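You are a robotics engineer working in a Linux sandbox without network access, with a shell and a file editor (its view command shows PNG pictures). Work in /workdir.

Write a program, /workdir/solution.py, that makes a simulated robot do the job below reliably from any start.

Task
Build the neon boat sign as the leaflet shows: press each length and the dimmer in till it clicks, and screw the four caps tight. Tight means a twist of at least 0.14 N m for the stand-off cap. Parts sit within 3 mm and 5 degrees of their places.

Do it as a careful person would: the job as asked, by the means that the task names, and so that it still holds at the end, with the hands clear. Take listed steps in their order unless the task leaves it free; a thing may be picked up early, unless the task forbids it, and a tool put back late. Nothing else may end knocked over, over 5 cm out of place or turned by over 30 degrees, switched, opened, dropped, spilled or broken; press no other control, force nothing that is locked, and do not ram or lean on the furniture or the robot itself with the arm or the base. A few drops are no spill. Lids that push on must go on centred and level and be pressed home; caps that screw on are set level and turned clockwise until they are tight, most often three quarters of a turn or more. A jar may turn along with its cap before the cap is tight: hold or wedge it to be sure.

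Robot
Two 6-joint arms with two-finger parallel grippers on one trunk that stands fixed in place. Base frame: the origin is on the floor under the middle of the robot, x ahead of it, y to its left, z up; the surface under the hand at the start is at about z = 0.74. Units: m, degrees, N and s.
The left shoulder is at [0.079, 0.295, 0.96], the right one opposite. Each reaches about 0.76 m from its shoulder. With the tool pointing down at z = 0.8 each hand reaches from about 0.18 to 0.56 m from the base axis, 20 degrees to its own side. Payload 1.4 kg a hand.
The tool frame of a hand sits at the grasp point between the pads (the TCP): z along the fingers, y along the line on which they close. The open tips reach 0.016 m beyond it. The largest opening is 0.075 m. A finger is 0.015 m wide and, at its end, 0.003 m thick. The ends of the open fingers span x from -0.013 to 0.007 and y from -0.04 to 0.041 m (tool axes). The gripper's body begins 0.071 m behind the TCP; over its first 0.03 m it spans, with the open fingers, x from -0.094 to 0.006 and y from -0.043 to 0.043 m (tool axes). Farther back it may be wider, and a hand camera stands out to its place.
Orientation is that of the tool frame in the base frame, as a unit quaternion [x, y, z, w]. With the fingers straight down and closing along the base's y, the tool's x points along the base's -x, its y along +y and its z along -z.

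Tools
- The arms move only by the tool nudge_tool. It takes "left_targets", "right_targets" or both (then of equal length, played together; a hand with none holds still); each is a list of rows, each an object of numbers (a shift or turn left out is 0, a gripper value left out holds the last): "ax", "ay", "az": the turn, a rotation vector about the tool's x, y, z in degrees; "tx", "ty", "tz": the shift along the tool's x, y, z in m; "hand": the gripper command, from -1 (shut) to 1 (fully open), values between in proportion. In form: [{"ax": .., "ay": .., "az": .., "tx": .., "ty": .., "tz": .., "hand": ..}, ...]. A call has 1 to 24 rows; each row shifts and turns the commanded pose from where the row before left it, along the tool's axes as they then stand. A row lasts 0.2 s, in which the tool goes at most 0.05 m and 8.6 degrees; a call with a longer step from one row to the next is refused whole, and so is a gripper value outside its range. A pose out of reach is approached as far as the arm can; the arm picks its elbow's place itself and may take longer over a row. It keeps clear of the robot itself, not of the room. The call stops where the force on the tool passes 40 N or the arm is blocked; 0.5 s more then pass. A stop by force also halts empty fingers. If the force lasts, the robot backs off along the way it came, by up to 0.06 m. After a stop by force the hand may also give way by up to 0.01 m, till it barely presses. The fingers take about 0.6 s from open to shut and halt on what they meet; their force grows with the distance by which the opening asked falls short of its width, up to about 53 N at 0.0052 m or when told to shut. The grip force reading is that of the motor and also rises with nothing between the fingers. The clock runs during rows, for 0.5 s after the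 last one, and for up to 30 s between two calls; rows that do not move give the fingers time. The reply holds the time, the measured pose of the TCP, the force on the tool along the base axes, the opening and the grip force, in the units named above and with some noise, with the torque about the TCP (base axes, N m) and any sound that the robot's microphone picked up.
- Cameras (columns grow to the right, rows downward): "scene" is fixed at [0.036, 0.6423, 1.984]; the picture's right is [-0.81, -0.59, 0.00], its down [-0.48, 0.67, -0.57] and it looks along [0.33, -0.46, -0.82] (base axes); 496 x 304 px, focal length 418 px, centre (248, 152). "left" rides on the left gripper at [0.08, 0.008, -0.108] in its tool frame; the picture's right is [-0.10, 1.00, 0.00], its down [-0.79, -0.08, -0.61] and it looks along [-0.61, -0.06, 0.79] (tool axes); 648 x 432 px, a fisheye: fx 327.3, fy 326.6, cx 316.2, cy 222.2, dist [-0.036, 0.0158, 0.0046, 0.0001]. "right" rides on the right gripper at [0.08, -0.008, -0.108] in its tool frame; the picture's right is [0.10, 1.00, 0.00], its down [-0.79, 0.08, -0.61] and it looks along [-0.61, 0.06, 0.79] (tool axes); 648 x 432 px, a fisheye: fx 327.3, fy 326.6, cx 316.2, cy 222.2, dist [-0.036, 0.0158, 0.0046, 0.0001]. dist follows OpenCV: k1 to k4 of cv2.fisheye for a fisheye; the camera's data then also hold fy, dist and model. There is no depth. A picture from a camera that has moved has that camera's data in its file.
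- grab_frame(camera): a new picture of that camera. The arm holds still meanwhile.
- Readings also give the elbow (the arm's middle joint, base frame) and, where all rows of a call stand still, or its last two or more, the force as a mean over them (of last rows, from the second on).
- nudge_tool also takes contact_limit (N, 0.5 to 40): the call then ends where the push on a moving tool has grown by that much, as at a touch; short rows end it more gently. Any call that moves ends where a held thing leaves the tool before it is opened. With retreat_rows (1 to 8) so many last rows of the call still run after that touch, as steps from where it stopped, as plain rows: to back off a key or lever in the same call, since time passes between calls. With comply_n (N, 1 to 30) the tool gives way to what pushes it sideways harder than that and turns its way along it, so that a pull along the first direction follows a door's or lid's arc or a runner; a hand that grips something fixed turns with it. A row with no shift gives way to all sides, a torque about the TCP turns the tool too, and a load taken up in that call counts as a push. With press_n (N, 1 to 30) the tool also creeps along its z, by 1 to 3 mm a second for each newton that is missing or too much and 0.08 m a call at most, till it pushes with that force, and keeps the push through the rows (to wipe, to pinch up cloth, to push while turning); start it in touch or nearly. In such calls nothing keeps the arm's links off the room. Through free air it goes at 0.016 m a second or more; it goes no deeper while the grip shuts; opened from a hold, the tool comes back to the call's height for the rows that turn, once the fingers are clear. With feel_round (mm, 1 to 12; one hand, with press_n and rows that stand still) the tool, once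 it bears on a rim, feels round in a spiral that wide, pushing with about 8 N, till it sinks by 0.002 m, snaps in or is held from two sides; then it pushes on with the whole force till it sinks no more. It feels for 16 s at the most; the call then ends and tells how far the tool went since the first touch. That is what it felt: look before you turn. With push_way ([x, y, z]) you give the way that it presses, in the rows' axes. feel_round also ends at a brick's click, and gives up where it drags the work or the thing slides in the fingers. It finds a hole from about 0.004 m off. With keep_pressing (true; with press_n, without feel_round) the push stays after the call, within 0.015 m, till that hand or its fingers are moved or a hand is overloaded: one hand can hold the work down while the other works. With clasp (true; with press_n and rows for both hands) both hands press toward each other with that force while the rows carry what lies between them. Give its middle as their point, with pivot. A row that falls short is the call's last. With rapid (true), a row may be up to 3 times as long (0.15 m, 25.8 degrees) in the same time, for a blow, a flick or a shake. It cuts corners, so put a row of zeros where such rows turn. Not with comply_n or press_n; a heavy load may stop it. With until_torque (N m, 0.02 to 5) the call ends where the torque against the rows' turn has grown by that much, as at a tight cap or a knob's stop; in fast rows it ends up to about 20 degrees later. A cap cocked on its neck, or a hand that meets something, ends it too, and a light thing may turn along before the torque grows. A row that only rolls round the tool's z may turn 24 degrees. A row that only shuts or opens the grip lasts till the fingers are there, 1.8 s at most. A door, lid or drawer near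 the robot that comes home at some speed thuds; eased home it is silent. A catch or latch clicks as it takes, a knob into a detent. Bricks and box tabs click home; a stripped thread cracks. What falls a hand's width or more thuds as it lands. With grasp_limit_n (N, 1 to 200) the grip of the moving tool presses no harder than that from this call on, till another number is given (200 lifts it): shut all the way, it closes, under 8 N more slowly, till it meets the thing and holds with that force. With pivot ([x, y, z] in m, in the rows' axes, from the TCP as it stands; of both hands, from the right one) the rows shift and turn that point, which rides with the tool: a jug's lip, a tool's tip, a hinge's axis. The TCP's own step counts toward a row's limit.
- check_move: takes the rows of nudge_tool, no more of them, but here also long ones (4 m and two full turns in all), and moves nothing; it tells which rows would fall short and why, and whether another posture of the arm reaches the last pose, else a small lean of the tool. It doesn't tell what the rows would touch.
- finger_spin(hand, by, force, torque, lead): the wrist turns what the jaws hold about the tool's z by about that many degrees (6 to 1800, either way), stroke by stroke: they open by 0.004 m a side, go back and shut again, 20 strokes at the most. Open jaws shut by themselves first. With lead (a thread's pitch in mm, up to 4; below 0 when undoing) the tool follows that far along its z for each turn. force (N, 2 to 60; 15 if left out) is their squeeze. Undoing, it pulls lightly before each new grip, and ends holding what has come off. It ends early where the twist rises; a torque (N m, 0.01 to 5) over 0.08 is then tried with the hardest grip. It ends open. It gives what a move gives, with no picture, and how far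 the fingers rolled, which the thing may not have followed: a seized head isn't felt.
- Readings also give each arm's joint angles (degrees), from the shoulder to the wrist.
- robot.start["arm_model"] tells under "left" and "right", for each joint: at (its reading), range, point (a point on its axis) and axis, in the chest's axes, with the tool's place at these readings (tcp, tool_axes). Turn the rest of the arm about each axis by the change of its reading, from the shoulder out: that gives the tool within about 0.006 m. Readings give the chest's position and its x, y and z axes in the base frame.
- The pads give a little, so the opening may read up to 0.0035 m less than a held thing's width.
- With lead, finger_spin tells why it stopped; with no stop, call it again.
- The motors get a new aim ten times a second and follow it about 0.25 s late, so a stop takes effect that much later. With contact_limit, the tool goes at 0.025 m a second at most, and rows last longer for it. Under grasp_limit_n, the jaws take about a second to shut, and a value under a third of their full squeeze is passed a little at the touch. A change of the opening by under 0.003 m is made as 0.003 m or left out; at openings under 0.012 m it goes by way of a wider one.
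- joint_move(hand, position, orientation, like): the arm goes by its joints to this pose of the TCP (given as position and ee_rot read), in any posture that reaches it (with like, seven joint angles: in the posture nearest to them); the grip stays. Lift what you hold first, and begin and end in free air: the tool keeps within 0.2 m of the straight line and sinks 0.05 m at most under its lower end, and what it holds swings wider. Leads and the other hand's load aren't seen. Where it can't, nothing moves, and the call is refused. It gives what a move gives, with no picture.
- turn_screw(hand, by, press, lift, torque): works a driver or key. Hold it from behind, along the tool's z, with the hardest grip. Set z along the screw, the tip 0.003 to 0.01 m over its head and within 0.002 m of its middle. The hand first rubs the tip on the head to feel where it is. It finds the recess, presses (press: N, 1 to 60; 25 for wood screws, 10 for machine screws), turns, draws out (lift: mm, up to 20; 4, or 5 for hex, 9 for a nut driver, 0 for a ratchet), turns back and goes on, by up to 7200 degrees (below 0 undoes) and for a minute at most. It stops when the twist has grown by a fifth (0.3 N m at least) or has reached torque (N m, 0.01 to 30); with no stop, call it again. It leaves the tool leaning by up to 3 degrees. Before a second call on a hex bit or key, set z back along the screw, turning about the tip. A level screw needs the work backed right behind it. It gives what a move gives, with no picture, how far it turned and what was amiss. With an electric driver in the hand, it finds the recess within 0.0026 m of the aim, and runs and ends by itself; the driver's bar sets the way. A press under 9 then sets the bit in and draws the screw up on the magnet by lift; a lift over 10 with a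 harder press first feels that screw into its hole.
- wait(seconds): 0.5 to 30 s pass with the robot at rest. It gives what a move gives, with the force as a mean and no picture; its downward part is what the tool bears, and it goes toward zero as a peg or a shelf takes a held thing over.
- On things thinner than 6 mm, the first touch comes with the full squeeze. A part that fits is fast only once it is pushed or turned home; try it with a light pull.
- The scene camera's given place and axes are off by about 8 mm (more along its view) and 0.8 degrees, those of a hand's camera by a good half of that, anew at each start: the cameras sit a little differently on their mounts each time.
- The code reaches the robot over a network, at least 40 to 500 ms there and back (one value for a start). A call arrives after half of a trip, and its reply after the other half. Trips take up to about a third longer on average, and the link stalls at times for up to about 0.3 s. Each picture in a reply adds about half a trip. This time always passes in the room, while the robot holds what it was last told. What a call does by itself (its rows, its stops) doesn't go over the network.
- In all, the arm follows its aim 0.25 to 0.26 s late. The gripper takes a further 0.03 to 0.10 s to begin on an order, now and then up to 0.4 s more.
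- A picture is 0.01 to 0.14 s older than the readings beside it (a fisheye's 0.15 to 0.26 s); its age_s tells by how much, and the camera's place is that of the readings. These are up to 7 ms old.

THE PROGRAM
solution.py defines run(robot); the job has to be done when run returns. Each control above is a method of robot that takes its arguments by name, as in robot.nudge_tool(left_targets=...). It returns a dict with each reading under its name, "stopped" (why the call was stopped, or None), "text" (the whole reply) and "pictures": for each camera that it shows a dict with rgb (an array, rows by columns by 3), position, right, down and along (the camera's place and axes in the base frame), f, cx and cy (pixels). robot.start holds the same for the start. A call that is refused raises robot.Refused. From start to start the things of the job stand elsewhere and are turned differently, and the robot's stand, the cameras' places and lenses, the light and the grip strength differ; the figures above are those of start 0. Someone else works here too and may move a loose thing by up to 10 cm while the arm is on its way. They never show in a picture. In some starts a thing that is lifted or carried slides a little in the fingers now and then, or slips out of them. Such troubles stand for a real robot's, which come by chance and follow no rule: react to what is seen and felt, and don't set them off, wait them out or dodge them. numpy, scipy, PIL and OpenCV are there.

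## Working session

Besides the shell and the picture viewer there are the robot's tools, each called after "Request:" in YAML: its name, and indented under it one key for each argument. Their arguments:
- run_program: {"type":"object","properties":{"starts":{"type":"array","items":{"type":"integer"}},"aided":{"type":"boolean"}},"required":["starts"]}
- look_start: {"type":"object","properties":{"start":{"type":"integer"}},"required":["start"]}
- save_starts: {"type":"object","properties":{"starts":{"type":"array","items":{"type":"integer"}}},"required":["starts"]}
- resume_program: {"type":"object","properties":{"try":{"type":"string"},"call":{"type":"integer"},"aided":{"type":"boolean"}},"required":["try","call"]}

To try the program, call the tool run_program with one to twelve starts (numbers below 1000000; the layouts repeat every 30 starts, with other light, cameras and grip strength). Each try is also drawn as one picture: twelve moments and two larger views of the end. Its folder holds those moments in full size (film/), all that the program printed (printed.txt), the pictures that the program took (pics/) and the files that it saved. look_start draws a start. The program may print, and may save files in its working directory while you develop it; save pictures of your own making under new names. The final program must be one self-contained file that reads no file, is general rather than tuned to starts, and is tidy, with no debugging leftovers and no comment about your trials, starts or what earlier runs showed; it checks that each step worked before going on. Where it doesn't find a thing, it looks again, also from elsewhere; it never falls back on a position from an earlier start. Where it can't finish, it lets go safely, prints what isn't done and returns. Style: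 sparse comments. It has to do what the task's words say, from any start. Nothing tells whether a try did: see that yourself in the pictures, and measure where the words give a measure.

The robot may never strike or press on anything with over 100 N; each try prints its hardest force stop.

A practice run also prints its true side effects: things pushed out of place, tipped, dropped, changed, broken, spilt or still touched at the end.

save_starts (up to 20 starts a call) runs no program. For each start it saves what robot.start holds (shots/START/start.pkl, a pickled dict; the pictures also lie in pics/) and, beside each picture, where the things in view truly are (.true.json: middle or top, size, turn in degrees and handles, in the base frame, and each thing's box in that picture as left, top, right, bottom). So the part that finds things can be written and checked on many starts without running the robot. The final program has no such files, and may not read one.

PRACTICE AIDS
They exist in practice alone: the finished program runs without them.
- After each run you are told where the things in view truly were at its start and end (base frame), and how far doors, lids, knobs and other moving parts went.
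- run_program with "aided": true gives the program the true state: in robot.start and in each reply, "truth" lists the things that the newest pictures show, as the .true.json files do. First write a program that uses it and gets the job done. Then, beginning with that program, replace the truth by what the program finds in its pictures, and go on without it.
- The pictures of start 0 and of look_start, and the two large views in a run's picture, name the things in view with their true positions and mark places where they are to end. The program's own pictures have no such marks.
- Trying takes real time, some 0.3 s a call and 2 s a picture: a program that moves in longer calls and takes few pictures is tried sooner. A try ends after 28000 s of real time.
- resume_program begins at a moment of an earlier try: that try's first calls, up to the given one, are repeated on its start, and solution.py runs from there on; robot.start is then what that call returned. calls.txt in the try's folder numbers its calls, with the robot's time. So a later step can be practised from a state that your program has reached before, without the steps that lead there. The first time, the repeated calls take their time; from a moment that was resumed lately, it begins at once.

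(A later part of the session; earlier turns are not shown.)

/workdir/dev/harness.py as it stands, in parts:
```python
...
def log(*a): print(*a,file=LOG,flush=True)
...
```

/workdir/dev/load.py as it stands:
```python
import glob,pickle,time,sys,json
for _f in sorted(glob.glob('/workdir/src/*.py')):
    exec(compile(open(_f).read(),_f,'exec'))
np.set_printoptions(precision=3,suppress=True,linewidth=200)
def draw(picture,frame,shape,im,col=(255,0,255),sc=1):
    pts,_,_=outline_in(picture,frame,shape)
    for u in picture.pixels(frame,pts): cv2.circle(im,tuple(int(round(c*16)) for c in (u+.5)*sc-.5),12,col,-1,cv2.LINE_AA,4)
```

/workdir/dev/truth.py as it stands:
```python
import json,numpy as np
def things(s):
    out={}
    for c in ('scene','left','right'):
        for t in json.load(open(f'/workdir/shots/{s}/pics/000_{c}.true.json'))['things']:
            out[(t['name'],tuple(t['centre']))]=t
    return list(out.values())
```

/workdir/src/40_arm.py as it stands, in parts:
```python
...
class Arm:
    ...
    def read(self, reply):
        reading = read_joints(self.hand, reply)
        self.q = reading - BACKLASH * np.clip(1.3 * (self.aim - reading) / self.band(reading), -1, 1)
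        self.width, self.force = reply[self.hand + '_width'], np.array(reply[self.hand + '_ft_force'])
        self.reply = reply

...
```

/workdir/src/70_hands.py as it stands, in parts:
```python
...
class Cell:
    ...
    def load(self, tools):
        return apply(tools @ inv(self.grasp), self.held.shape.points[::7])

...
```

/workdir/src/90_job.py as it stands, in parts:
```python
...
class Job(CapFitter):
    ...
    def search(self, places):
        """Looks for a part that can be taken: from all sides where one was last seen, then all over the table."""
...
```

```bash
cd /workdir && cat src/90_job.py dev/harness.py dev/x12.py dev/x14.py
```

```text
# ---------------------------------------------------------------- the job

TRIES = 7  # setbacks allowed for each part
MOST_TIME = 5500  # s
MISHAPS = (Trouble, ValueError, cv2.error)


class Lost(Trouble):
    """No more of a kind of part can be found or reached."""


class Job(CapFitter):
    def __init__(self, robot):
        super().__init__(robot)
        self.last_seen, self.move, self.failed = TABLE[:3, 3], None, []

    def choices(self, places):
        """Pairs of a loose part and a place for it: parts on the board first, then the most promising, then the closest."""
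        def rank(pair):
            thing, place = pair
            misses = sum(norm(at - thing.pose[:3, 3]) < 0.02 for at in self.misses)
            return (misses - is_raised(thing.pose) * 1.6 + thing.misfits.count(place) - len(thing.misfits) / 2
                    + norm(thing.pose[:3, 3] - (self.bench.board @ place.seat)[:3, 3]) / 4)

        pairs = [(thing, place) for thing in self.bench.things for place in places if thing.shape.upright is place.shape]
        return [pair for pair in sorted(pairs, key=rank) if rank(pair) < 2.9]

    def plan(self, places):
        for thing, place in self.choices(places):
            self.last_seen = thing.pose[:3, 3]
            if thing.shape is not place.shape and not thing.foot_known:
                self.find_foot(thing, sum(move.kind == 'roll' for move in self.failed) == 5)
            move = Planner(self.bench, list(self.arms.values()), thing, place, self.failed).best()
            if move:
                return move, place
        return None

    def search(self, places):
        """Looks for a part that can be taken: from all sides where one was last seen, then all over the table."""
        last, shape = self.last_seen[:2], places[0].shape
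        spots = sorted(grid((0.28, 0.46, 0.64), np.arange(-0.63, 0.64, 0.18)), key=lambda spot: norm(spot - last))
        looks = [(last, h) for h in (0, 60, -60)] + [(spot, h) for h in (0, 50) for spot in spots]
        for number, (spot, heading) in enumerate(looks):
            if number > 2 and len({thing for thing, _ in self.choices(places)}) >= len(places):
                break
            picture = self.view(self.nearest_arm(spot), (*spot, TABLE_Z + 0.01), 0.25, (heading, -10, 0))
            if picture:
                self.bench.note(picture, shape if shape in self.dropped else None)
                log('  search',picture.number,spot,[(t.shape.name,t.pose[:3,3]) for t in self.bench.things if t.shape.upright is places[0].shape],true_of(self.robot,places[0].shape.name)) #dbg
                planned = self.plan(places)
                if planned or any(place.state == 'loose' for place in places):
                    return planned
        raise Lost('no %s can be found within reach' % shape.name)

    def fasten(self, place):
        place.tries += 1
        if place.shape.name == 'cap':
            return self.screw_tight(place)
        self.move = plan_press(self.bench, self.arms.values(), place, self.failed)
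        if not self.move:
            raise Trouble('there is no room to press the %s' % place.shape.name)
        self.press_again(self.move, place)

    def advance(self, places):
        """One move toward filling one of these like places."""
        planned = all(place.state == 'empty' for place in places) and (self.plan(places) or self.search(places))
        for place in places:
            if place.state == 'loose':
                return self.fasten(place)
        move, place = planned
        self.move = move
        log('MOVE',place.shape.name,move.arm.hand,'cost %.1f'%move.cost,move.kind,None if move.spot is None else move.spot[:2,3],'from',move.thing.pose[:3,3],'to',place.seat[:2,3],'hold',move.hold[:3,3]*1000,'tilt %.0f'%angle_between(move.hold[:3,2],-UP),'t',self.robot.time,'call',self.robot.count) #dbg
        if move.kind == 'roll':
            return self.roll_over(move)
        if move.kind == 'draw':
            return self.draw_nearer(move)
        self.take(move)
        if move.kind == 'carry':
            move.thing.carries += 1
            self.put(move.arm, move.spot)
        elif place.shape.name == 'cap':
            self.set_on_stud(move.arm, place)
        else:
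            self.seat(move.arm, [place] + [p for p in places if p is not place and p not in move.thing.misfits])

    def give_up_hold(self, arm):
        self.dropped.add(self.held.shape.upright)
        self.last_seen, self.held = (arm.tool @ inv(self.grasp))[:3, 3], None

    def clear_hand(self, arm):
        if self.held and not fills_grip(arm, self.span):
            self.give_up_hold(arm)
        if Relief(self.bench).clearance(arm, arm.tool, arm.width) < 0.02:
            self.back_out(arm) if self.held else self.let_go(arm, arm.width + 0.008)
        if self.board_in_doubt:
            self.find_board_again(arm)
        if self.held:
            self.set_aside(arm)

    def recover(self):
        """Gets the hand empty and clear after a setback."""
        for _ in range(3):
            with contextlib.suppress(*MISHAPS):
                return self.clear_hand(self.busy)
        if self.held:
            self.give_up_hold(self.busy)
        with contextlib.suppress(*MISHAPS):
            self.let_go(self.busy, self.busy.width + 0.012)

    def fill(self, places):
        """Works at a step of the leaflet till its places are filled, or it has failed too often."""
        self.failed, self.misses, setbacks = [], [], 0
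        self.listen_anew()
        for place in places:
            place.tries = 0
        while setbacks < TRIES * len(places) and (unfilled := [p for p in places if p.state != 'seated' and p.tries < TRIES - 1]):
            if max(arm.reply['time_s'] for arm in self.arms.values()) > MOST_TIME:
                raise Trouble('the time is up')
            self.move = None
            try:
                self.advance(unfilled)
                setbacks += 0.25
            except Lost as lost:
                log('LOST',lost) #dbg
                return
            except MISHAPS as trouble:
                log('TROUBLE',trouble,'' if isinstance(trouble,Trouble) else traceback.format_exc()) #dbg
                setbacks += 1
                self.failed += [self.move] if self.move else []
                self.recover()

    def inspect(self):
        """Looks over the board; a place that is seen to be bare has to be filled again."""
        places, counts = self.bench.places, 0
        for arm, x in itertools.product(self.arms.values(), (-0.05, 0.05)):
            picture = self.view(arm, self.bench.board[:3, 3] + (x, 0.06 * SIDE[arm.hand], 0), 0.27)
            fit = picture and fit_board(picture, places, self.bench.board, (0.004,) * 3 + (1,) * 3, (8, 5, 3, 3))
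            if fit and fit.share > 0.5:
                counts = counts + np.array([coverage(picture, p.shape, fit.pose @ p.seat) for p in places])
        log('INSPECT',np.transpose(counts)) #dbg
        for place, (shown, coloured) in zip(places, counts + np.zeros((len(places), 2))):
            if place.state != 'empty' and shown > 15 and coloured < 0.15 * shown:
                place.state = 'empty'
                self.dropped.add(place.shape)

    def build(self):
        self.survey()
        steps = [list(step) for _, step in itertools.groupby(self.bench.places, lambda place: place.shape)]
        for step in steps[:-1] + steps:
            self.fill(step)
        self.inspect()
        for step in steps:
            self.fill(step)


def run(robot):
    job = Job(robot)
    try:
        job.build()
    except MISHAPS as trouble:
        print('Stopped:', trouble)
        job.recover()
    for arm in job.arms.values():
        with contextlib.suppress(*MISHAPS):
            job.park(arm)
    undone = [place.shape.name for place in job.bench.places if place.state != 'seated']
    print('Not done: ' + ', '.join(undone) if undone else 'The sign is built.')
import pickle,os,time,traceback,re
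np.set_printoptions(precision=2,suppress=True,linewidth=200)
LOG=open('log.txt','w');SHOTS=[];LAST=[];CALLS=[]
S6=np.array([1000,1000,1000,57.3,57.3,57.3])
def log(*a): print(*a,file=LOG,flush=True)
class Spy:
    def __init__(s,robot,count=0): s._r=robot;s.start=robot.start;s.Refused=robot.Refused;s.count=count;s.truth=robot.start.get('truth');s.time=robot.start.get('time_s',0)
    def __getattr__(s,name):
        f=getattr(s._r,name)
        def call(**k):
            try: r=f(**k)
            except s.Refused as e: log('  REFUSED',name,str(e)[:300]);raise
            s.count+=1;s.time=r.get('time_s',s.time)
            if r.get('pictures'): s.truth=r.get('truth')
            CALLS.append((s.count,name,k,{a:b for a,b in r.items() if a not in('pictures','truth')}))
            extra=[l for l in r['text'].splitlines() if not re.match(r'(time_s|left_|right_|chest|right joints|left joints|stops so far)',l)]
            if extra and name!='grab_frame': log('  #%d %s: %s'%(s.count,name,' | '.join(extra)[:400]))
            return r
        return call
_look=Arm.look
def look(arm):
    p=_look(arm);p.number=len(SHOTS);LAST[:]=[p]
    SHOTS.append(dict(call=arm.robot.count,hand=arm.hand,q=p.q,tool=p.tool,mount=p.mount,gain=arm.gain,width=arm.width,truth=arm.robot.truth,force=arm.force));return p
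Arm.look=look
class _P(pickle.Pickler):
    def persistent_id(s,o):
        if isinstance(o,Spy): return 'robot'
        if isinstance(o,type) and globals().get(o.__name__) is o and o.__module__==Arm.__module__: return 'class '+o.__name__
def checkpoint(w,tag,*more):
    with open('ck_%s.pkl'%tag,'wb') as f: _P(f).dump((w.robot.count,w,more))
    log('checkpoint',tag,'call',w.robot.count,'t',w.robot.time)
def restore(robot,path):
    spy=Spy(robot) if robot else None
    class U(pickle.Unpickler):
        def persistent_load(s,i): return spy if i=='robot' else globals()[i[6:]]
    count,w,more=U(open(path,'rb')).load()
    if spy: spy.count=count
    return (w,*more)
def true_of(robot,name):
    t=robot.truth;t=t['things'] if isinstance(t,dict) else t or []
    return [(x['centre'],x['yaw'],x.get('tilt')) for x in t if name in x['name']]
def guarded(f):
    def run(robot):
        pickle.dump({k:v for k,v in robot.start.items() if k!='pictures'},open('start.pkl','wb'))
        try: f(robot)
        except Exception: s=traceback.format_exc();log(s);print(s[-600:])
        finally: pickle.dump((SHOTS,CALLS),open('calls.pkl','wb'))
    return run
def cap_height(job,board,place):
    p=LAST[0];g=board@place.seat;f=fit_shape([p],place.shape,g,(.0002,.0002,.004,1,1,1),(8,5,3,3))
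    return 'pic %d h %.1f (%.2f)'%(p.number,1000*(inv(g)@f.pose)[2,3],f.share)
def probe(*a): pass
def groups(job):
    out={}
    for p in job.bench.places: out.setdefault(p.shape,[]).append(p)
    return list(out.values())
_adv=Job.advance
class Enough(Exception): pass
def advance(job,places):
    if job.robot.time>2700 or open('log.txt').read().count('TROUBLE')>30: raise Enough
    if places[0].shape is not getattr(job,'ck_shape',None) or len(places)!=job.ck_n: checkpoint(job,'c%d'%job.robot.count)
    job.ck_shape,job.ck_n=places[0].shape,len(places)
    _adv(job,places)
Job.advance=advance
_survey=Job.survey
def survey(job):
    _survey(job);log('THINGS',[(t.shape.name,t.pose[:2,3].round(3).tolist()) for t in job.bench.things],'board',job.bench.board[:2,3],'%.0f'%yaw_of(job.bench.board))
Job.survey=survey
_run=run
@guarded
def run(robot):
    log('key',round(robot.start['left_position'][0],4));spy=Spy(robot);_run(spy);log('END',spy.time,spy.count)
class Enough(Exception): pass
KEYS={}
for _s in range(40):
    _d=pickle.load(open('/workdir/shots/%d/start.pkl'%_s,'rb'));KEYS[(*np.round(_d['left_position'],4),*np.round(_d['right_position'],4))]=_s
del _d
R=' r2 r3 r4 r7 r9 r10'
PLAN={11:'n4'+R,17:'n2 n4'+R,4:'n4'+R,7:'n4'+R,0:'n4'+R,13:'n4'+R,22:'n4'+R,26:'n9 n12'+R,19:'n7'+R,8:'n0'+R,3:'n6'+R,21:'n1'+R}
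_adv=Job.advance
def advance(job,places):
    if job.robot.time>job.limit or open('log.txt').read().count('TROUBLE')>14: raise Enough
    if job.mode=='r' and all(t.shape is t.shape.upright for t in job.bench.things if t.shape.upright is places[0].shape): raise Lost('rolled')
    checkpoint(job,'c%d'%job.robot.count)
    _adv(job,places)
Job.advance=advance
COUNT=[0]
def roll_over(self, move):
    arm, thing = move.arm, move.thing
    var=COUNT[0]%3;COUNT[0]+=1;name=thing.shape.name;states=[]
    lies = self.approach(move)
    def state(tag,look=True):
        if look: arm.look()
        t=true_of(self.robot,name)
        if not t: return
        c,_,tilt=t[0]
        if not states: states.append(np.array(c))
        d=(np.array(c)-states[0])@lies[:3,:3]*1000
        pts=apply(inv(lies)@arm.tool,fingers(arm.width));pts=pts[pts[:,1]>apply(inv(lies),arm.tool[:3,3])[1]];tip=pts[pts[:,2].argmin()]*1000
        log('  RS',tag,'pic',len(SHOTS)-1,'w %.0f'%(arm.width*1000),'part dy %.0f dz %.0f tilt'%(d[1],d[2]),tilt,'tip y %.1f z %.1f'%tuple(tip[1:]),'Fy %.1f Fz %.1f'%(arm.force@lies[:3,1],arm.force[2]))
    log('  ROLLVAR',var,name,arm.hand,'pitch %.0f roll %.0f'%(np.degrees(np.arctan2(move.hold[2,0],-move.hold[2,2])),np.degrees(np.arcsin(move.hold[2,1]))))
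    state('above',False)
    touch = lies @ move.hold
    bear_on(arm, touch)
    state('touch')
    self.bench.remove(thing)
    thing = Thing(thing.shape.upright, thing.pose @ pose(None, (0, 0.0135, 0)))
    self.bench.things.append(thing)
    if var==0:
        arm.send(np.linspace(arm.aim, arm.aim + arm.nod(arm.q, 0.005), len(SPREAD))[1:], SPREAD[1:]);state('drag')
    elif var==1:
        ws=np.linspace(0.013,0.063,8)
        for aim,w in zip(np.linspace(arm.aim, arm.aim + arm.nod(arm.q, 0.005), len(ws))[1:],ws[1:]):
            arm.send([aim],w);state('step')
    else:
        ws=np.linspace(0.013,0.063,15)
        arm.send(np.linspace(arm.aim, arm.aim + arm.nod(arm.q, 0.005), len(ws))[1:], ws[1:]);state('drag')
    arm.glide(arm.joints(np.array([shifted(touch, height * UP) for height in (0.015, HOVER)])))
    try: self.overlook(arm, thing, shifted(touch, lies[:3, 1] * 0.012))
    finally: state('end',False)
    log('  ROLLED')
Handler.roll_over=roll_over
@guarded
def run(robot):
    k=np.r_[robot.start['left_position'],robot.start['right_position']];s=KEYS[min(KEYS,key=lambda a:norm(k-a))];log('start',s)
    robot=Spy(robot);job=Job(robot);job.survey();checkpoint(job,'survey');job.limit=640;COUNT[0]=s
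    log('THINGS',[(t.shape.name,t.pose[:2,3].round(3).tolist()) for t in job.bench.things])
    G=groups(job)
    try:
        for item in PLAN[s].split():
            job.mode,i=item[0],int(item[1:])
            job.fill(G[i])
    except Enough: pass
    log('END',robot.time,[(p.shape.name,p.state) for p in job.bench.places if p.state!='empty'])
```

```bash
cd /workdir && cat tmp/rs.py; for s in 11 17 4 7 0 13 22 8; do grep -h -A12 "ROLLVAR 1" runs/029_start$s/log.txt | grep -E "ROLLVAR 1|RS (touch|step|end)" | awk '/ROLLVAR/{printf "\n%s %s %s %s %s %s %s:", $3,$4,$5,$6,$7,$8,$9} /RS/{printf " [%s t%s y%s z%s]", $6, $13, $16, $18}'; done 2>&1 | cut -c1-330 | head -40
```

```text
import glob,re,sys
tot={}
for f in sorted(glob.glob('/workdir/runs/%s_*/log.txt'%sys.argv[1])):
    L=open(f).read().splitlines()
    for i,l in enumerate(L):
        if 'ROLLVAR' not in l: continue
        seg=[]
        for k in L[i+1:]:
            if k.startswith('MOVE') or 'ROLLVAR' in k: break
            seg.append(k)
        ok=any('ROLLED' in k for k in seg);v=l.split()[1]
        tot.setdefault(v,[]).append(ok)
        rs=[re.match(r'  RS (\w+) pic (\d+) w (\S+) part dy (\S+) dz (\S+) tilt (\S+) tip y (\S+) z (\S+) Fy (\S+) Fz (\S+)',k) for k in seg]
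        rs=[m.groups() for m in rs if m]
        if len(sys.argv)>2 and (not ok or sys.argv[2]=='all'):
            print(f.split('/')[3][9:],l[10:],'OK' if ok else 'no','pic',rs[1][1] if len(rs)>1 else '','|',' '.join('%s/%s(%s,%s)'%(r[3],r[5].split('.')[0],r[6],r[7]) for r in rs[1:-1]),'end',rs[-1][3]+'/'+rs[-1][5] if rs else '')
print({v:(sum(o),len(o)) for v,o in tot.items()})

deck line left pitch 0 roll 8: [13 t90 y4.8 z12.7] [20 t90 y4.7 z12.5] [28 t90 y4.6 z12.7] [34 t90 y4.9 z12.7] [41 t89 y5.3 z12.5] [49 t86 y6.4 z12.5] [56 t80 y8.2 z12.7] [62 t75 y9.3 z12.4] [75 t90 y61.1 z94.6]
mast left pitch 0 roll 8 : [13 t90 y3.0 z12.4] [20 t90 y3.3 z12.3] [28 t90 y2.9 z12.4] [34 t90 y3.4 z12.7] [41 t90 y3.8 z12.6] [49 t90 y4.2 z12.3] [56 t87 y5.1 z12.5] [62 t85 y6.3 z12.2] [75 t90 y61.3 z95.0]
horizon right pitch 0 roll 8 : [13 t90 y6.0 z12.9] [20 t84 y7.5 z12.5] [27 t78 y9.0 z12.6] [35 t0 y16.2 z2.1] [42 t0 y18.9 z1.5] [48 t0 y18.3 z1.5] [55 t0 y18.5 z1.5] [63 t0 y19.8 z1.3] [75 t0 y62.2 z94.6]
long gleam left pitch 0 roll -8:
short gleam left pitch -12 roll -8:
pennant left pitch 0 roll -8 : [13 t90 y5.5 z10.1] [20 t87 y7.1 z10.0] [27 t78 y9.1 z9.9] [34 t67 y11.4 z9.9] [41 t48 y15.1 z8.8] [48 t90 y21.8 z3.0] [56 t90 y26.9 z1.4] [63 t90 y30.8 z0.2] [75 t90 y65.6 z94.5]
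horizon right pitch -24 roll 8 : [13 t90 y5.8 z9.4] [21 t73 y9.4 z9.2] [28 t44 y15.2 z7.9] [35 t90 y19.2 z-1.5] [42 t90 y19.8 z-1.8] [48 t90 y19.9 z-1.7] [55 t90 y19.9 z-1.7] [63 t90 y19.8 z-2.1] [75 t90 y61.3 z87.4]
long gleam left pitch 0 roll 8:
pennant left pitch 0 roll -8 : [12 t90 y6.1 z11.0] [20 t89 y6.9 z10.9] [27 t81 y8.7 z10.8] [34 t71 y10.8 z10.6] [41 t0 y21.0 z-0.4] [48 t0 y20.9 z-0.7] [56 t0 y21.1 z-0.5] [63 t0 y21.7 z-0.4] [75 t0 y61.6 z95.2]
long gleam left pitch 0 roll 8:
pennant left pitch 0 roll 8 : [13 t90 y6.0 z10.3] [20 t77 y8.3 z10.4] [28 t59 y12.1 z10.1] [35 t90 y14.8 z2.4] [42 t90 y17.7 z1.2] [49 t90 y21.2 z-0.5] [56 t90 y23.3 z-1.2] [62 t90 y24.0 z-1.1] [75 t90 y62.3 z95.4]
deck line left pitch 0 roll -8: [13 t90 y6.7 z11.5] [20 t77 y9.9 z11.5] [28 t0 y17.1 z9.4] [35 t0 y19.4 z3.6] [42 t0 y22.6 z2.3] [49 t0 y24.5 z0.3] [55 t0 y25.1 z0.3] [63 t0 y25.9 z0.3] [75 t0 y62.7 z96.3]
short gleam left pitch -12 roll -8:
pennant left pitch 0 roll -8 : [13 t90 y5.3 z9.7] [20 t82 y7.4 z9.5] [28 t72 y9.5 z9.4] [34 t51 y13.5 z8.7] [42 t90 y18.1 z2.7] [48 t90 y21.2 z1.5] [56 t90 y25.1 z-0.8] [62 t90 y28.9 z-1.7] [74 t90 y60.2 z95.6]
pennant right pitch -24 roll 8 : [13 t90 y5.2 z10.5] [20 t80 y7.0 z10.5] [27 t68 y9.8 z10.5] [34 t41 y16.5 z8.8] [41 t0 y18.8 z1.3] [49 t0 y22.3 z0.6] [56 t0 y25.6 z-0.6] [63 t0 y25.2 z-0.7] [75 t0 y60.3 z87.7]
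mast left pitch 0 roll -8 : [13 t90 y6.4 z11.5] [21 t72 y10.4 z11.2] [28 t0 y13.4 z1.1] [35 t0 y16.7 z0.4] [42 t0 y19.7 z-0.3] [48 t0 y20.2 z-0.3] [55 t0 y20.7 z-0.3] [63 t0 y21.0 z-0.5] [75 t0 y59.6 z76.3]
mast left pitch 0 roll 0 : [13 t90 y5.6 z12.9] [20 t89 y7.7 z12.3] [28 t0 y17.0 z6.7] [35 t0 y19.5 z5.9] [42 t0 y23.0 z5.5] [49 t0 y28.6 z4.1] [56 t0 y32.2 z4.1] [63 t0 y36.7 z3.2] [75 t0 y46.3 z101.3]
horizon right pitch -24 roll 8 : [13 t90 y5.8 z10.2] [20 t90 y6.2 z10.1] [27 t86 y6.9 z9.7] [35 t80 y8.5 z9.6] [41 t69 y10.4 z9.4] [48 t0 y18.5 z-0.8] [55 t0 y19.2 z-1.1] [63 t0 y19.4 z-1.2] [75 t0 y59.4 z89.0]
```

```bash
cd /workdir && sed -n '/MOVE pennant/,$p' runs/029_start4/log.txt | grep -v "^  RS\|checkpoint" | sed -n '/seat None/,$p' | head -60 | cut -c1-260
```

```text
MOVE pennant left cost 7.6 seat None from [0.38 0.42 0.74] to [-0.03  0.11] hold [-15.31   0.    21.1 ] tilt 47 t 144.1 call 94
  ways [1.9, 39.0, 60.4]
  spot 42 pennant 33 1.00 sd 4.0 [-8.09  0.45  0.14 -0.01 -0.03 -0.47]
  close 33 1.00 [ 0.23  0.34 -0.05 -0.04 -0.06 -0.11] open 0.033 z 0.1
  grip miss [ 1.04 -1.07 -0.73 -0.13  0.16  0.05]
  hold 44 w 10.5 11 1.00 1.00 doubt 4 3 [-0.1  -0.61 -0.67 -0.07 -0.1  -1.92]
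  hold 45 w 11.1 10 1.00 1.00 doubt 7 2 [-0.06 -0.38 -0.17 -0.38 -0.86 -0.67]
  board 45 104 0.71 [-0.36  2.57 -1.79  0.04 -0.1  -0.04] sd [0.44 0.19 0.23]
  hold 46 w 11.1 11 1.00 1.00 doubt 7 5 [-0.09 -0.63 -0.19 -0.25 -0.86 -0.95]
  board 46 114 0.70 [-0.66 -0.75  0.16 -0.07  0.06 -0.05] sd [0.43 0.16 0.25]
  hover miss [ 0.96 -0.57  2.47  0.28  0.87  0.04] worst 0.6
  hold 47 w 11.1 11 1.00 1.00 doubt 6 2 [-0.05 -0.46 -0.01 -0.35 -1.16 -0.38]
  board 47 100 0.69 [ 0.53 -0.82 -0.82 -0.14 -0.04 -0.12] sd [0.5  0.18 0.26]
  off [-0.3  -0.3  -0.3   1.18  1.46  1.32  7.58  8.11  7.85] F [-9.6  4.7  5.5] [([0.613, -0.031, 0.784], -93.0, 10)]
  hold 48 w 11.1 11 1.00 1.00 doubt 7 2 [ 0.   -0.4  -0.09 -0.2  -1.21 -0.23]
  board 48 104 0.71 [-0.    0.64  2.22  0.28 -0.04 -0.05] sd [0.46 0.17 0.24]
  hover miss [ 0.99 -0.56  3.46  1.08  0.15 -1.88] worst 1.3
  hold 49 w 11.1 11 1.00 1.00 doubt 5 1 [-0.09 -0.5  -0.04 -0.34 -1.11 -0.53]
  board 49 103 0.67 [ 0.8  -0.48 -2.28 -0.04  0.03 -0.02] sd [0.45 0.18 0.23]
  off [ 0.28  0.26  0.27 -1.62 -0.48 -1.05  6.78  7.47  7.12] F [-4.3  1.3  4. ] [([0.611, -0.032, 0.784], -91.0, 8)]
  hold 50 w 11.1 11 1.00 1.00 doubt 5 1 [-0.17 -0.46 -0.04 -0.15 -1.18 -0.47]
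  board 50 112 0.70 [-0.86  0.03  2.22 -0.01 -0.08  0.05] sd [0.44 0.17 0.25]
  hover miss [ 1.1  -0.61  3.68  0.21  1.42 -0.45] worst 1.1
  hold 51 w 11.1 11 1.00 1.00 doubt 9 2 [-0.13 -0.49  0.05 -0.3  -1.05 -0.55]
  board 51 103 0.69 [-0.11 -0.22 -1.71 -0.12 -0.01 -0.03] sd [0.48 0.18 0.25]
  off [-1.52 -1.52 -1.52  2.2   2.56  2.38  7.74  7.86  7.8 ] F [-4.1  2.4  2.3] [([0.614, -0.03, 0.784], -92.0, 10)]
  hold 52 w 11.1 11 1.00 1.00 doubt 4 1 [-0.1  -0.44 -0.02 -0.27 -1.29 -0.48]
  board 52 100 0.67 [ 0.12 -0.17 -0.59  0.02  0.17  0.08] sd [0.46 0.17 0.24]
  hover miss [ 3.15 -2.11  8.14  1.36 -0.61 -1.18] worst 3.7
  hold 53 w 11.1 11 1.00 1.00 doubt 13 1 [ 0.1  -0.39  0.42 -0.19 -2.11 -0.32]
  board 53 98 0.68 [-0.35  0.69  0.19  0.   -0.13  0.07] sd [0.47 0.2  0.23]
  off [ 1.6   1.56  1.58 -2.08 -1.33 -1.71  5.61  7.12  6.37] F [-12.1   3.8   3.9] [([0.61, -0.033, 0.783], -91.0, 9)]
    push 23 cost 1.3 slant [0.05 0.  ] F [-10.    2.4   4.6] lead [ 0.27  9.89  5.7  12.86 10.26 -0.36] moved [ 1.1   2.04 -2.96] w 11.1 []
  #135 nudge_tool: stopped in row 10 (left hand): the arm was blocked; the commanded pose is now the measured one
  PRESSED pennant False short 0.2
  hold 54 w 11.1 5 0.50 0.64 doubt 85 88 [-0.09  0.13 -0.24 -0.03  0.16 -0.23]
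  board 54 85 0.68 [-1.14 -2.45 -2.49 -0.56  0.42  0.18] sd [0.57 0.2  0.26]
  off [-0.7  -0.71 -0.7   1.38  2.12  1.75  1.64  1.6   1.62] F [-13.8   4.6   1.1] [([0.614, -0.031, 0.785], -94.0, 17)]
  end 210.5
TOP pennant right poke 0.0 [ 3.67 -2.9  31.9 ] cost 2.4 tilt 33 t 210.5 call 140
  board 55 113 0.87 [-0.54  0.84  0.53 -0.18  0.02  0.1 ] sd [0.17 0.25 0.22]
  touch [-0.58  0.92  1.8 ] F [-11.8  -4.    3.2]
    push 23 cost 1.1 slant [0.05 0.05] F [-3.4 -1.9  5.9] lead [ 0.23  9.62  5.52 11.53  0.06  0.09] moved [-0.79  1.66 -0.75] w 0.0 []
  #150 nudge_tool: stopped in row 9 (right hand): the arm was blocked (hand on something outside); the commanded pose is now the measured one
  PRESSED pennant False
TROUBLE the pennant does not click 
TOP pennant left poke 0.0 [-4.83 -4.91 31.27] cost 4.1 tilt 41 t 237.9 call 153
  board 56 122 0.90 [-0.48 -0.79 -1.29  0.01 -0.04 -0.12] sd [0.11 0.41 0.23]
  touch [ 3.08 -1.1   2.48] F [-5.3  4.   0.9]
    push 23 cost 1.9 slant [ 0.05 -0.05] F [ 4.3 -2.8  7.4] lead [-0.18  9.96  5.94 15.76 -0.03 -0.12] moved [-0.17  0.52 -1.41] w 0.0 []
  #164 nudge_tool: stopped in row 10 (left hand): the arm was blocked (hand on something outside); the commanded pose is now the measured one
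  PRESSED pennant False
TROUBLE the pennant does not click 
TOP pennant right poke 0.0 [ 1.02 -5.58 31.27] cost 6.7 tilt 41 t 267.3 call 167
  board 57 118 0.85 [-0.34  0.04  0.13 -0.21 -0.1  -0.09] sd [0.09 0.26 0.15]
  touch [ 1.03 -1.07  3.04] F [-4.7 -3.   2.7]
    push 23 cost 1.1 slant [0.05 0.05] F [-2.6  0.1  6.8] lead [ 0.23  9.5   5.44 11.36  6.56  0.65] moved [-0.75  1.   -1.37] w 0.0 []
  #177 nudge_tool: stopped in row 10 (right hand): the arm was blocked (hand on something outside); the commanded pose is now the measured one
  PRESSED pennant False
TROUBLE the pennant does not click 
```

```bash
cd /workdir && cat > tmp/lv.py <<'E'
import glob,re
for f in sorted(glob.glob('/workdir/runs/02[3-9]_*/log.txt')):
    L=open(f).read().splitlines()
    for i,l in enumerate(L):
        if l.startswith('  end') :
            nxt=[k for k in L[i+1:i+6] if k.startswith(('TOP','MOVE','CAP'))]
            if nxt and nxt[0].startswith('TOP'):
                h=[k for k in L[max(i-8,0):i] if k.startswith('  hold')][-1]
                o=[k for k in L[max(i-8,0):i] if k.startswith('  off')][-1]
                n=0;ok=False
                for k in L[i+1:]:
                    if k.startswith('MOVE') or k.startswith('CAP'): break
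                    if k.startswith('TOP'): n+=1
                    if 'PRESSED' in k and 'True' in k: ok=True;break
                z=re.search(r'\[(.*?)\]',o).group(1).split();z=z[2*len(z)//3:]
                print(f.split('/')[3],nxt[0].split()[1],' '.join(h.split()[3:11]),'z',z,'tops',n,ok)
E
python3 tmp/lv.py
```

```text
026_start1 gull 11.2 20 0.91 0.90 doubt 49 37 [-0.13 z ['1.42', '1.35', '1.3', '1.27'] tops 1 True
026_start1 gull 10.9 22 1.00 1.00 doubt 18 15 [-0.6 z ['2.88', '4.22', '3.18', '4.'] tops 1 True
026_start10 deck 10.9 27 1.00 1.00 doubt 5 3 [ z ['5.29', '2.14', '4.76', '2.67'] tops 1 True
026_start10 pennant 10.9 12 0.75 0.92 doubt 68 45 [-0.18 z ['1.88', '1.35', '1.62'] tops 1 True
026_start10 gull 10.9 19 0.83 0.83 doubt 62 65 [ z ['2.02', '3.41', '2.36', '3.21'] tops 1 True
026_start11 pennant 11.1 6 0.75 0.83 doubt 34 18 [-0.12 z ['5.21', '5.23', '5.22'] tops 2 False
026_start11 gull 11.1 20 0.87 0.87 doubt 58 57 [-0.03 z ['2.67', '3.82', '2.98', '3.67'] tops 5 True
026_start11 dimmer 25.0 4 0.25 0.25 doubt 192 191 [ z ['0.02', '0.12', '0.07'] tops 1 True
026_start17 pennant 10.9 0 0.00 0.88 doubt 176 11 [ z ['5.54', '4.21', '4.88'] tops 6 False
026_start17 gull 11.2 6 1.00 0.88 doubt 3 15 [ z ['5.98', '4.97', '5.73', '5.11'] tops 1 True
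026_start20 pennant 11.1 13 0.81 0.93 doubt 50 22 [-1.51 z ['2.08', '0.49', '1.28'] tops 1 True
026_start20 short 11.1 14 0.93 0.93 doubt 15 17 [ z ['4.13', '3.36', '3.74'] tops 1 True
026_start26 pennant 11.2 6 0.75 0.86 doubt 34 17 [ z ['1.66', '0.46', '1.06'] tops 1 True
026_start5 pennant 10.9 11 0.61 0.75 doubt 110 67 [ z ['4.99', '-1.34', '1.82'] tops 4 False
026_start5 mainsail 10.9 49 0.88 0.87 doubt 128 113 [ z ['-0.3', '-0.15', '-0.05', '0.29'] tops 1 True
026_start5 gull 10.9 9 0.82 0.82 doubt 37 31 [-1.1 z ['4.35', '3.31', '4.06', '3.43'] tops 1 True
026_start5 dimmer 25.2 5 0.26 0.27 doubt 218 179 [ z ['0.48', '-0.02', '0.23'] tops 1 True
026_start8 mainsail 10.9 63 0.97 0.97 doubt 100 60 [ z ['-1.', '-1.03', '-0.81', '-0.65'] tops 1 True
029_start0 pennant 10.9 14 0.82 0.88 doubt 50 39 [ z ['3.86', '5.17', '4.52'] tops 1 True
029_start11 pennant 10.5 16 0.76 0.68 doubt 73 114 [-0.01 z ['-0.67', '-0.29', '-0.48'] tops 1 True
029_start13 pennant 11.0 11 0.48 0.50 doubt 196 34 [ z ['-5.15', '-0.5', '-2.83'] tops 4 False
029_start17 pennant 10.9 9 0.75 0.85 doubt 50 33 [ z ['1.16', '-0.35', '0.41'] tops 1 True
029_start4 pennant 11.1 5 0.50 0.64 doubt 85 88 [-0.09 z ['1.64', '1.6', '1.62'] tops 6 False
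029_start7 pennant 10.9 3 0.60 1.00 doubt 34 3 [ z ['0.49', '-0.7', '-0.1'] tops 1 True
```

```bash
cd /workdir && cat dev/plantest.py; grep THINGS runs/029_start22/log.txt; python3 - <<'E'
import json
for s in (22,19,26,17,11,4,0):
    t=json.load(open('/workdir/shots/%d/pics/000_scene.true.json'%s)) if False else None
import glob
print(glob.glob('/workdir/shots/22/*'),glob.glob('/workdir/shots/22/pics/*'))
E
```

```text
exec(open('/workdir/dev/load.py').read());exec(open('/workdir/dev/truth.py').read())
import os
class R: pass
def setup(s,seed=0):
    r=R();r.start=pickle.load(open(f'/workdir/shots/{s}/start.pkl','rb'))
    arms={h:Arm(r,h,[]) for h in SIDE};cal=Calibration(arms);th=things(s);b=[t for t in th if 'board' in t['name']][0]
    cal.board=flat_pose(*b['centre'][:2],BOARD_Z,b['yaw']);bench=Bench(cal);rng=np.random.default_rng(s+seed)
    sh={p.shape.name:p.shape for p in bench.places}
    for t in th:
        n=t['name'].replace('neon ','')
        if n not in sh: continue
        k=sh[n];yaw=t['yaw']+(90 if n in('mast','dimmer') else 0)
        if t['tilt']>45: k=k.on_side;pass
        mid=(k.points.max(0)+k.points.min(0))/2*[1,1,0]
        bench.things.append(Thing(k,flat_pose(*t['centre'][:2],TABLE_Z,yaw)@pose(None,-mid),.3))
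    c=bench.cells;near=min(apply(t.pose,t.shape.points)[:,0].min() for t in bench.things)-.015
    near=min(near,apply(cal.board,grid((-.18,.18),(-.135,.135),(0,)))[:,0].min()-.02)
    leaf=(c[...,0]>b['centre'][0]+.24)&(abs(c[...,1]-b['centre'][1]-.03)<.17)&~bench.near_things(.03)
    bench.bare=(c[...,0]>near)&(abs(c[...,1]-b['centre'][1])<.62)&~leaf;bench.open=~leaf;bench.pale=leaf
    while sum(t.shape.name=='cap' for t in bench.things)<4:
        p=np.array([rng.uniform(near+.03,.72),rng.uniform(-.65,-.1),TABLE_Z])
        if norm(p[:2]-[.06,-.3])<.69 and bench.off_board(p)>.03 and min(norm(apply(t.pose,t.shape.line)-p).min() for t in bench.things)>.04 and not(p[0]>b['centre'][0]+.2 and abs(p[1]-b['centre'][1]-.03)<.2):
            bench.things.append(Thing(sh['cap'],pose(None,p),.3))
    return bench,list(arms.values())
PRESS=os.environ.get('PRESS')
if __name__=='__main__':
  for s in map(int,sys.argv[1:]):
    bench,arms=setup(s);out=[];t0=time.time();n=0
    for place in bench.places:
        th=[t for t in bench.things if t.shape.upright is place.shape]
        th=min(th,key=lambda t:norm(t.pose[:3,3]-(bench.board@place.seat)[:3,3]));o=''
        for k in range(6):
            pl=Planner(bench,arms,th,place);m=pl.best();n+=1
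            if m is None: o+='NONE' if any(np.isfinite(c).any() for c in pl.seat_costs.values()) else 'NOSEAT';break
            h=m.arm.hand[0]
            if m.kind=='seat' and place.shape.name=='cap':
                o+='%s%.0f:%d'%(h,m.cost,7.5*len(longest_stroke(pl.relief,m.arm,bench.board@place.seat,m.hold))-7.5);break
            if m.kind=='seat':
                c,seat,short=rate_seats(bench,pl.relief,m.arm,place,m.hold[None]);lean=angle_between(seat[0,:3,2],UP)
                o+='%s%.0f'%(h,m.cost)+('s'*int(short[0]>0))+('/%.0f'%lean if lean>1 else '');break
            o+=h+('R' if m.kind=='roll' else 'M')+('%.0f'%m.cost if m.cost>9 else '')+'>';th.pose=th.pose@pose(None,(0,.0135,0)) if m.kind=='roll' else m.spot
            if m.kind=='roll': th.shape=th.shape.upright
        else: o+='LOOP'
        bench.things.remove(th)
        if PRESS and place.shape.name!='cap':
            place.state='loose';f=[]
            for k in range(2):
                m=plan_press(bench,arms,place,f);f+=[m]*bool(m);o+='(%s%s%.0f/%.0f)'%(m.kind[0].upper(),m.arm.hand[0],m.cost,m.opening*1000) if m else '(-)'
        place.state='seated';out.append(place.shape.name[:4]+':'+o)
    print(s,n,'%.0fs'%(time.time()-t0),' '.join(out),flush=True)
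THINGS [('short gleam', [0.406, 0.327]), ('jib', [0.654, 0.333]), ('dimmer', [0.558, 0.264]), ('mast', [0.464, 0.333]), ('hull', [0.398, 0.186]), ('deck line', [0.463, 0.113]), ('mainsail', [0.548, 0.121]), ('pennant', [0.74, 0.147]), ('long gleam', [0.66, 0.155]), ('wave', [0.327, -0.46]), ('cap', [0.335, -0.589]), ('gull', [0.421, -0.712]), ('cap', [0.432, -0.611]), ('cap', [0.514, -0.575]), ('cap', [0.565, -0.448]), ('wave', [0.608, -0.603]), ('gull', [0.403, -0.554]), ('sun', [0.451, -0.453])]
['/workdir/shots/22/start.pkl', '/workdir/shots/22/pics'] ['/workdir/shots/22/pics/000_scene.png', '/workdir/shots/22/pics/000_left.json', '/workdir/shots/22/pics/000_left.png', '/workdir/shots/22/pics/000_scene.json', '/workdir/shots/22/pics/000_scene.true.json', '/workdir/shots/22/pics/000_right.true.json', '/workdir/shots/22/pics/000_right.png', '/workdir/shots/22/pics/000_left.true.json', '/workdir/shots/22/pics/000_right.json']
```

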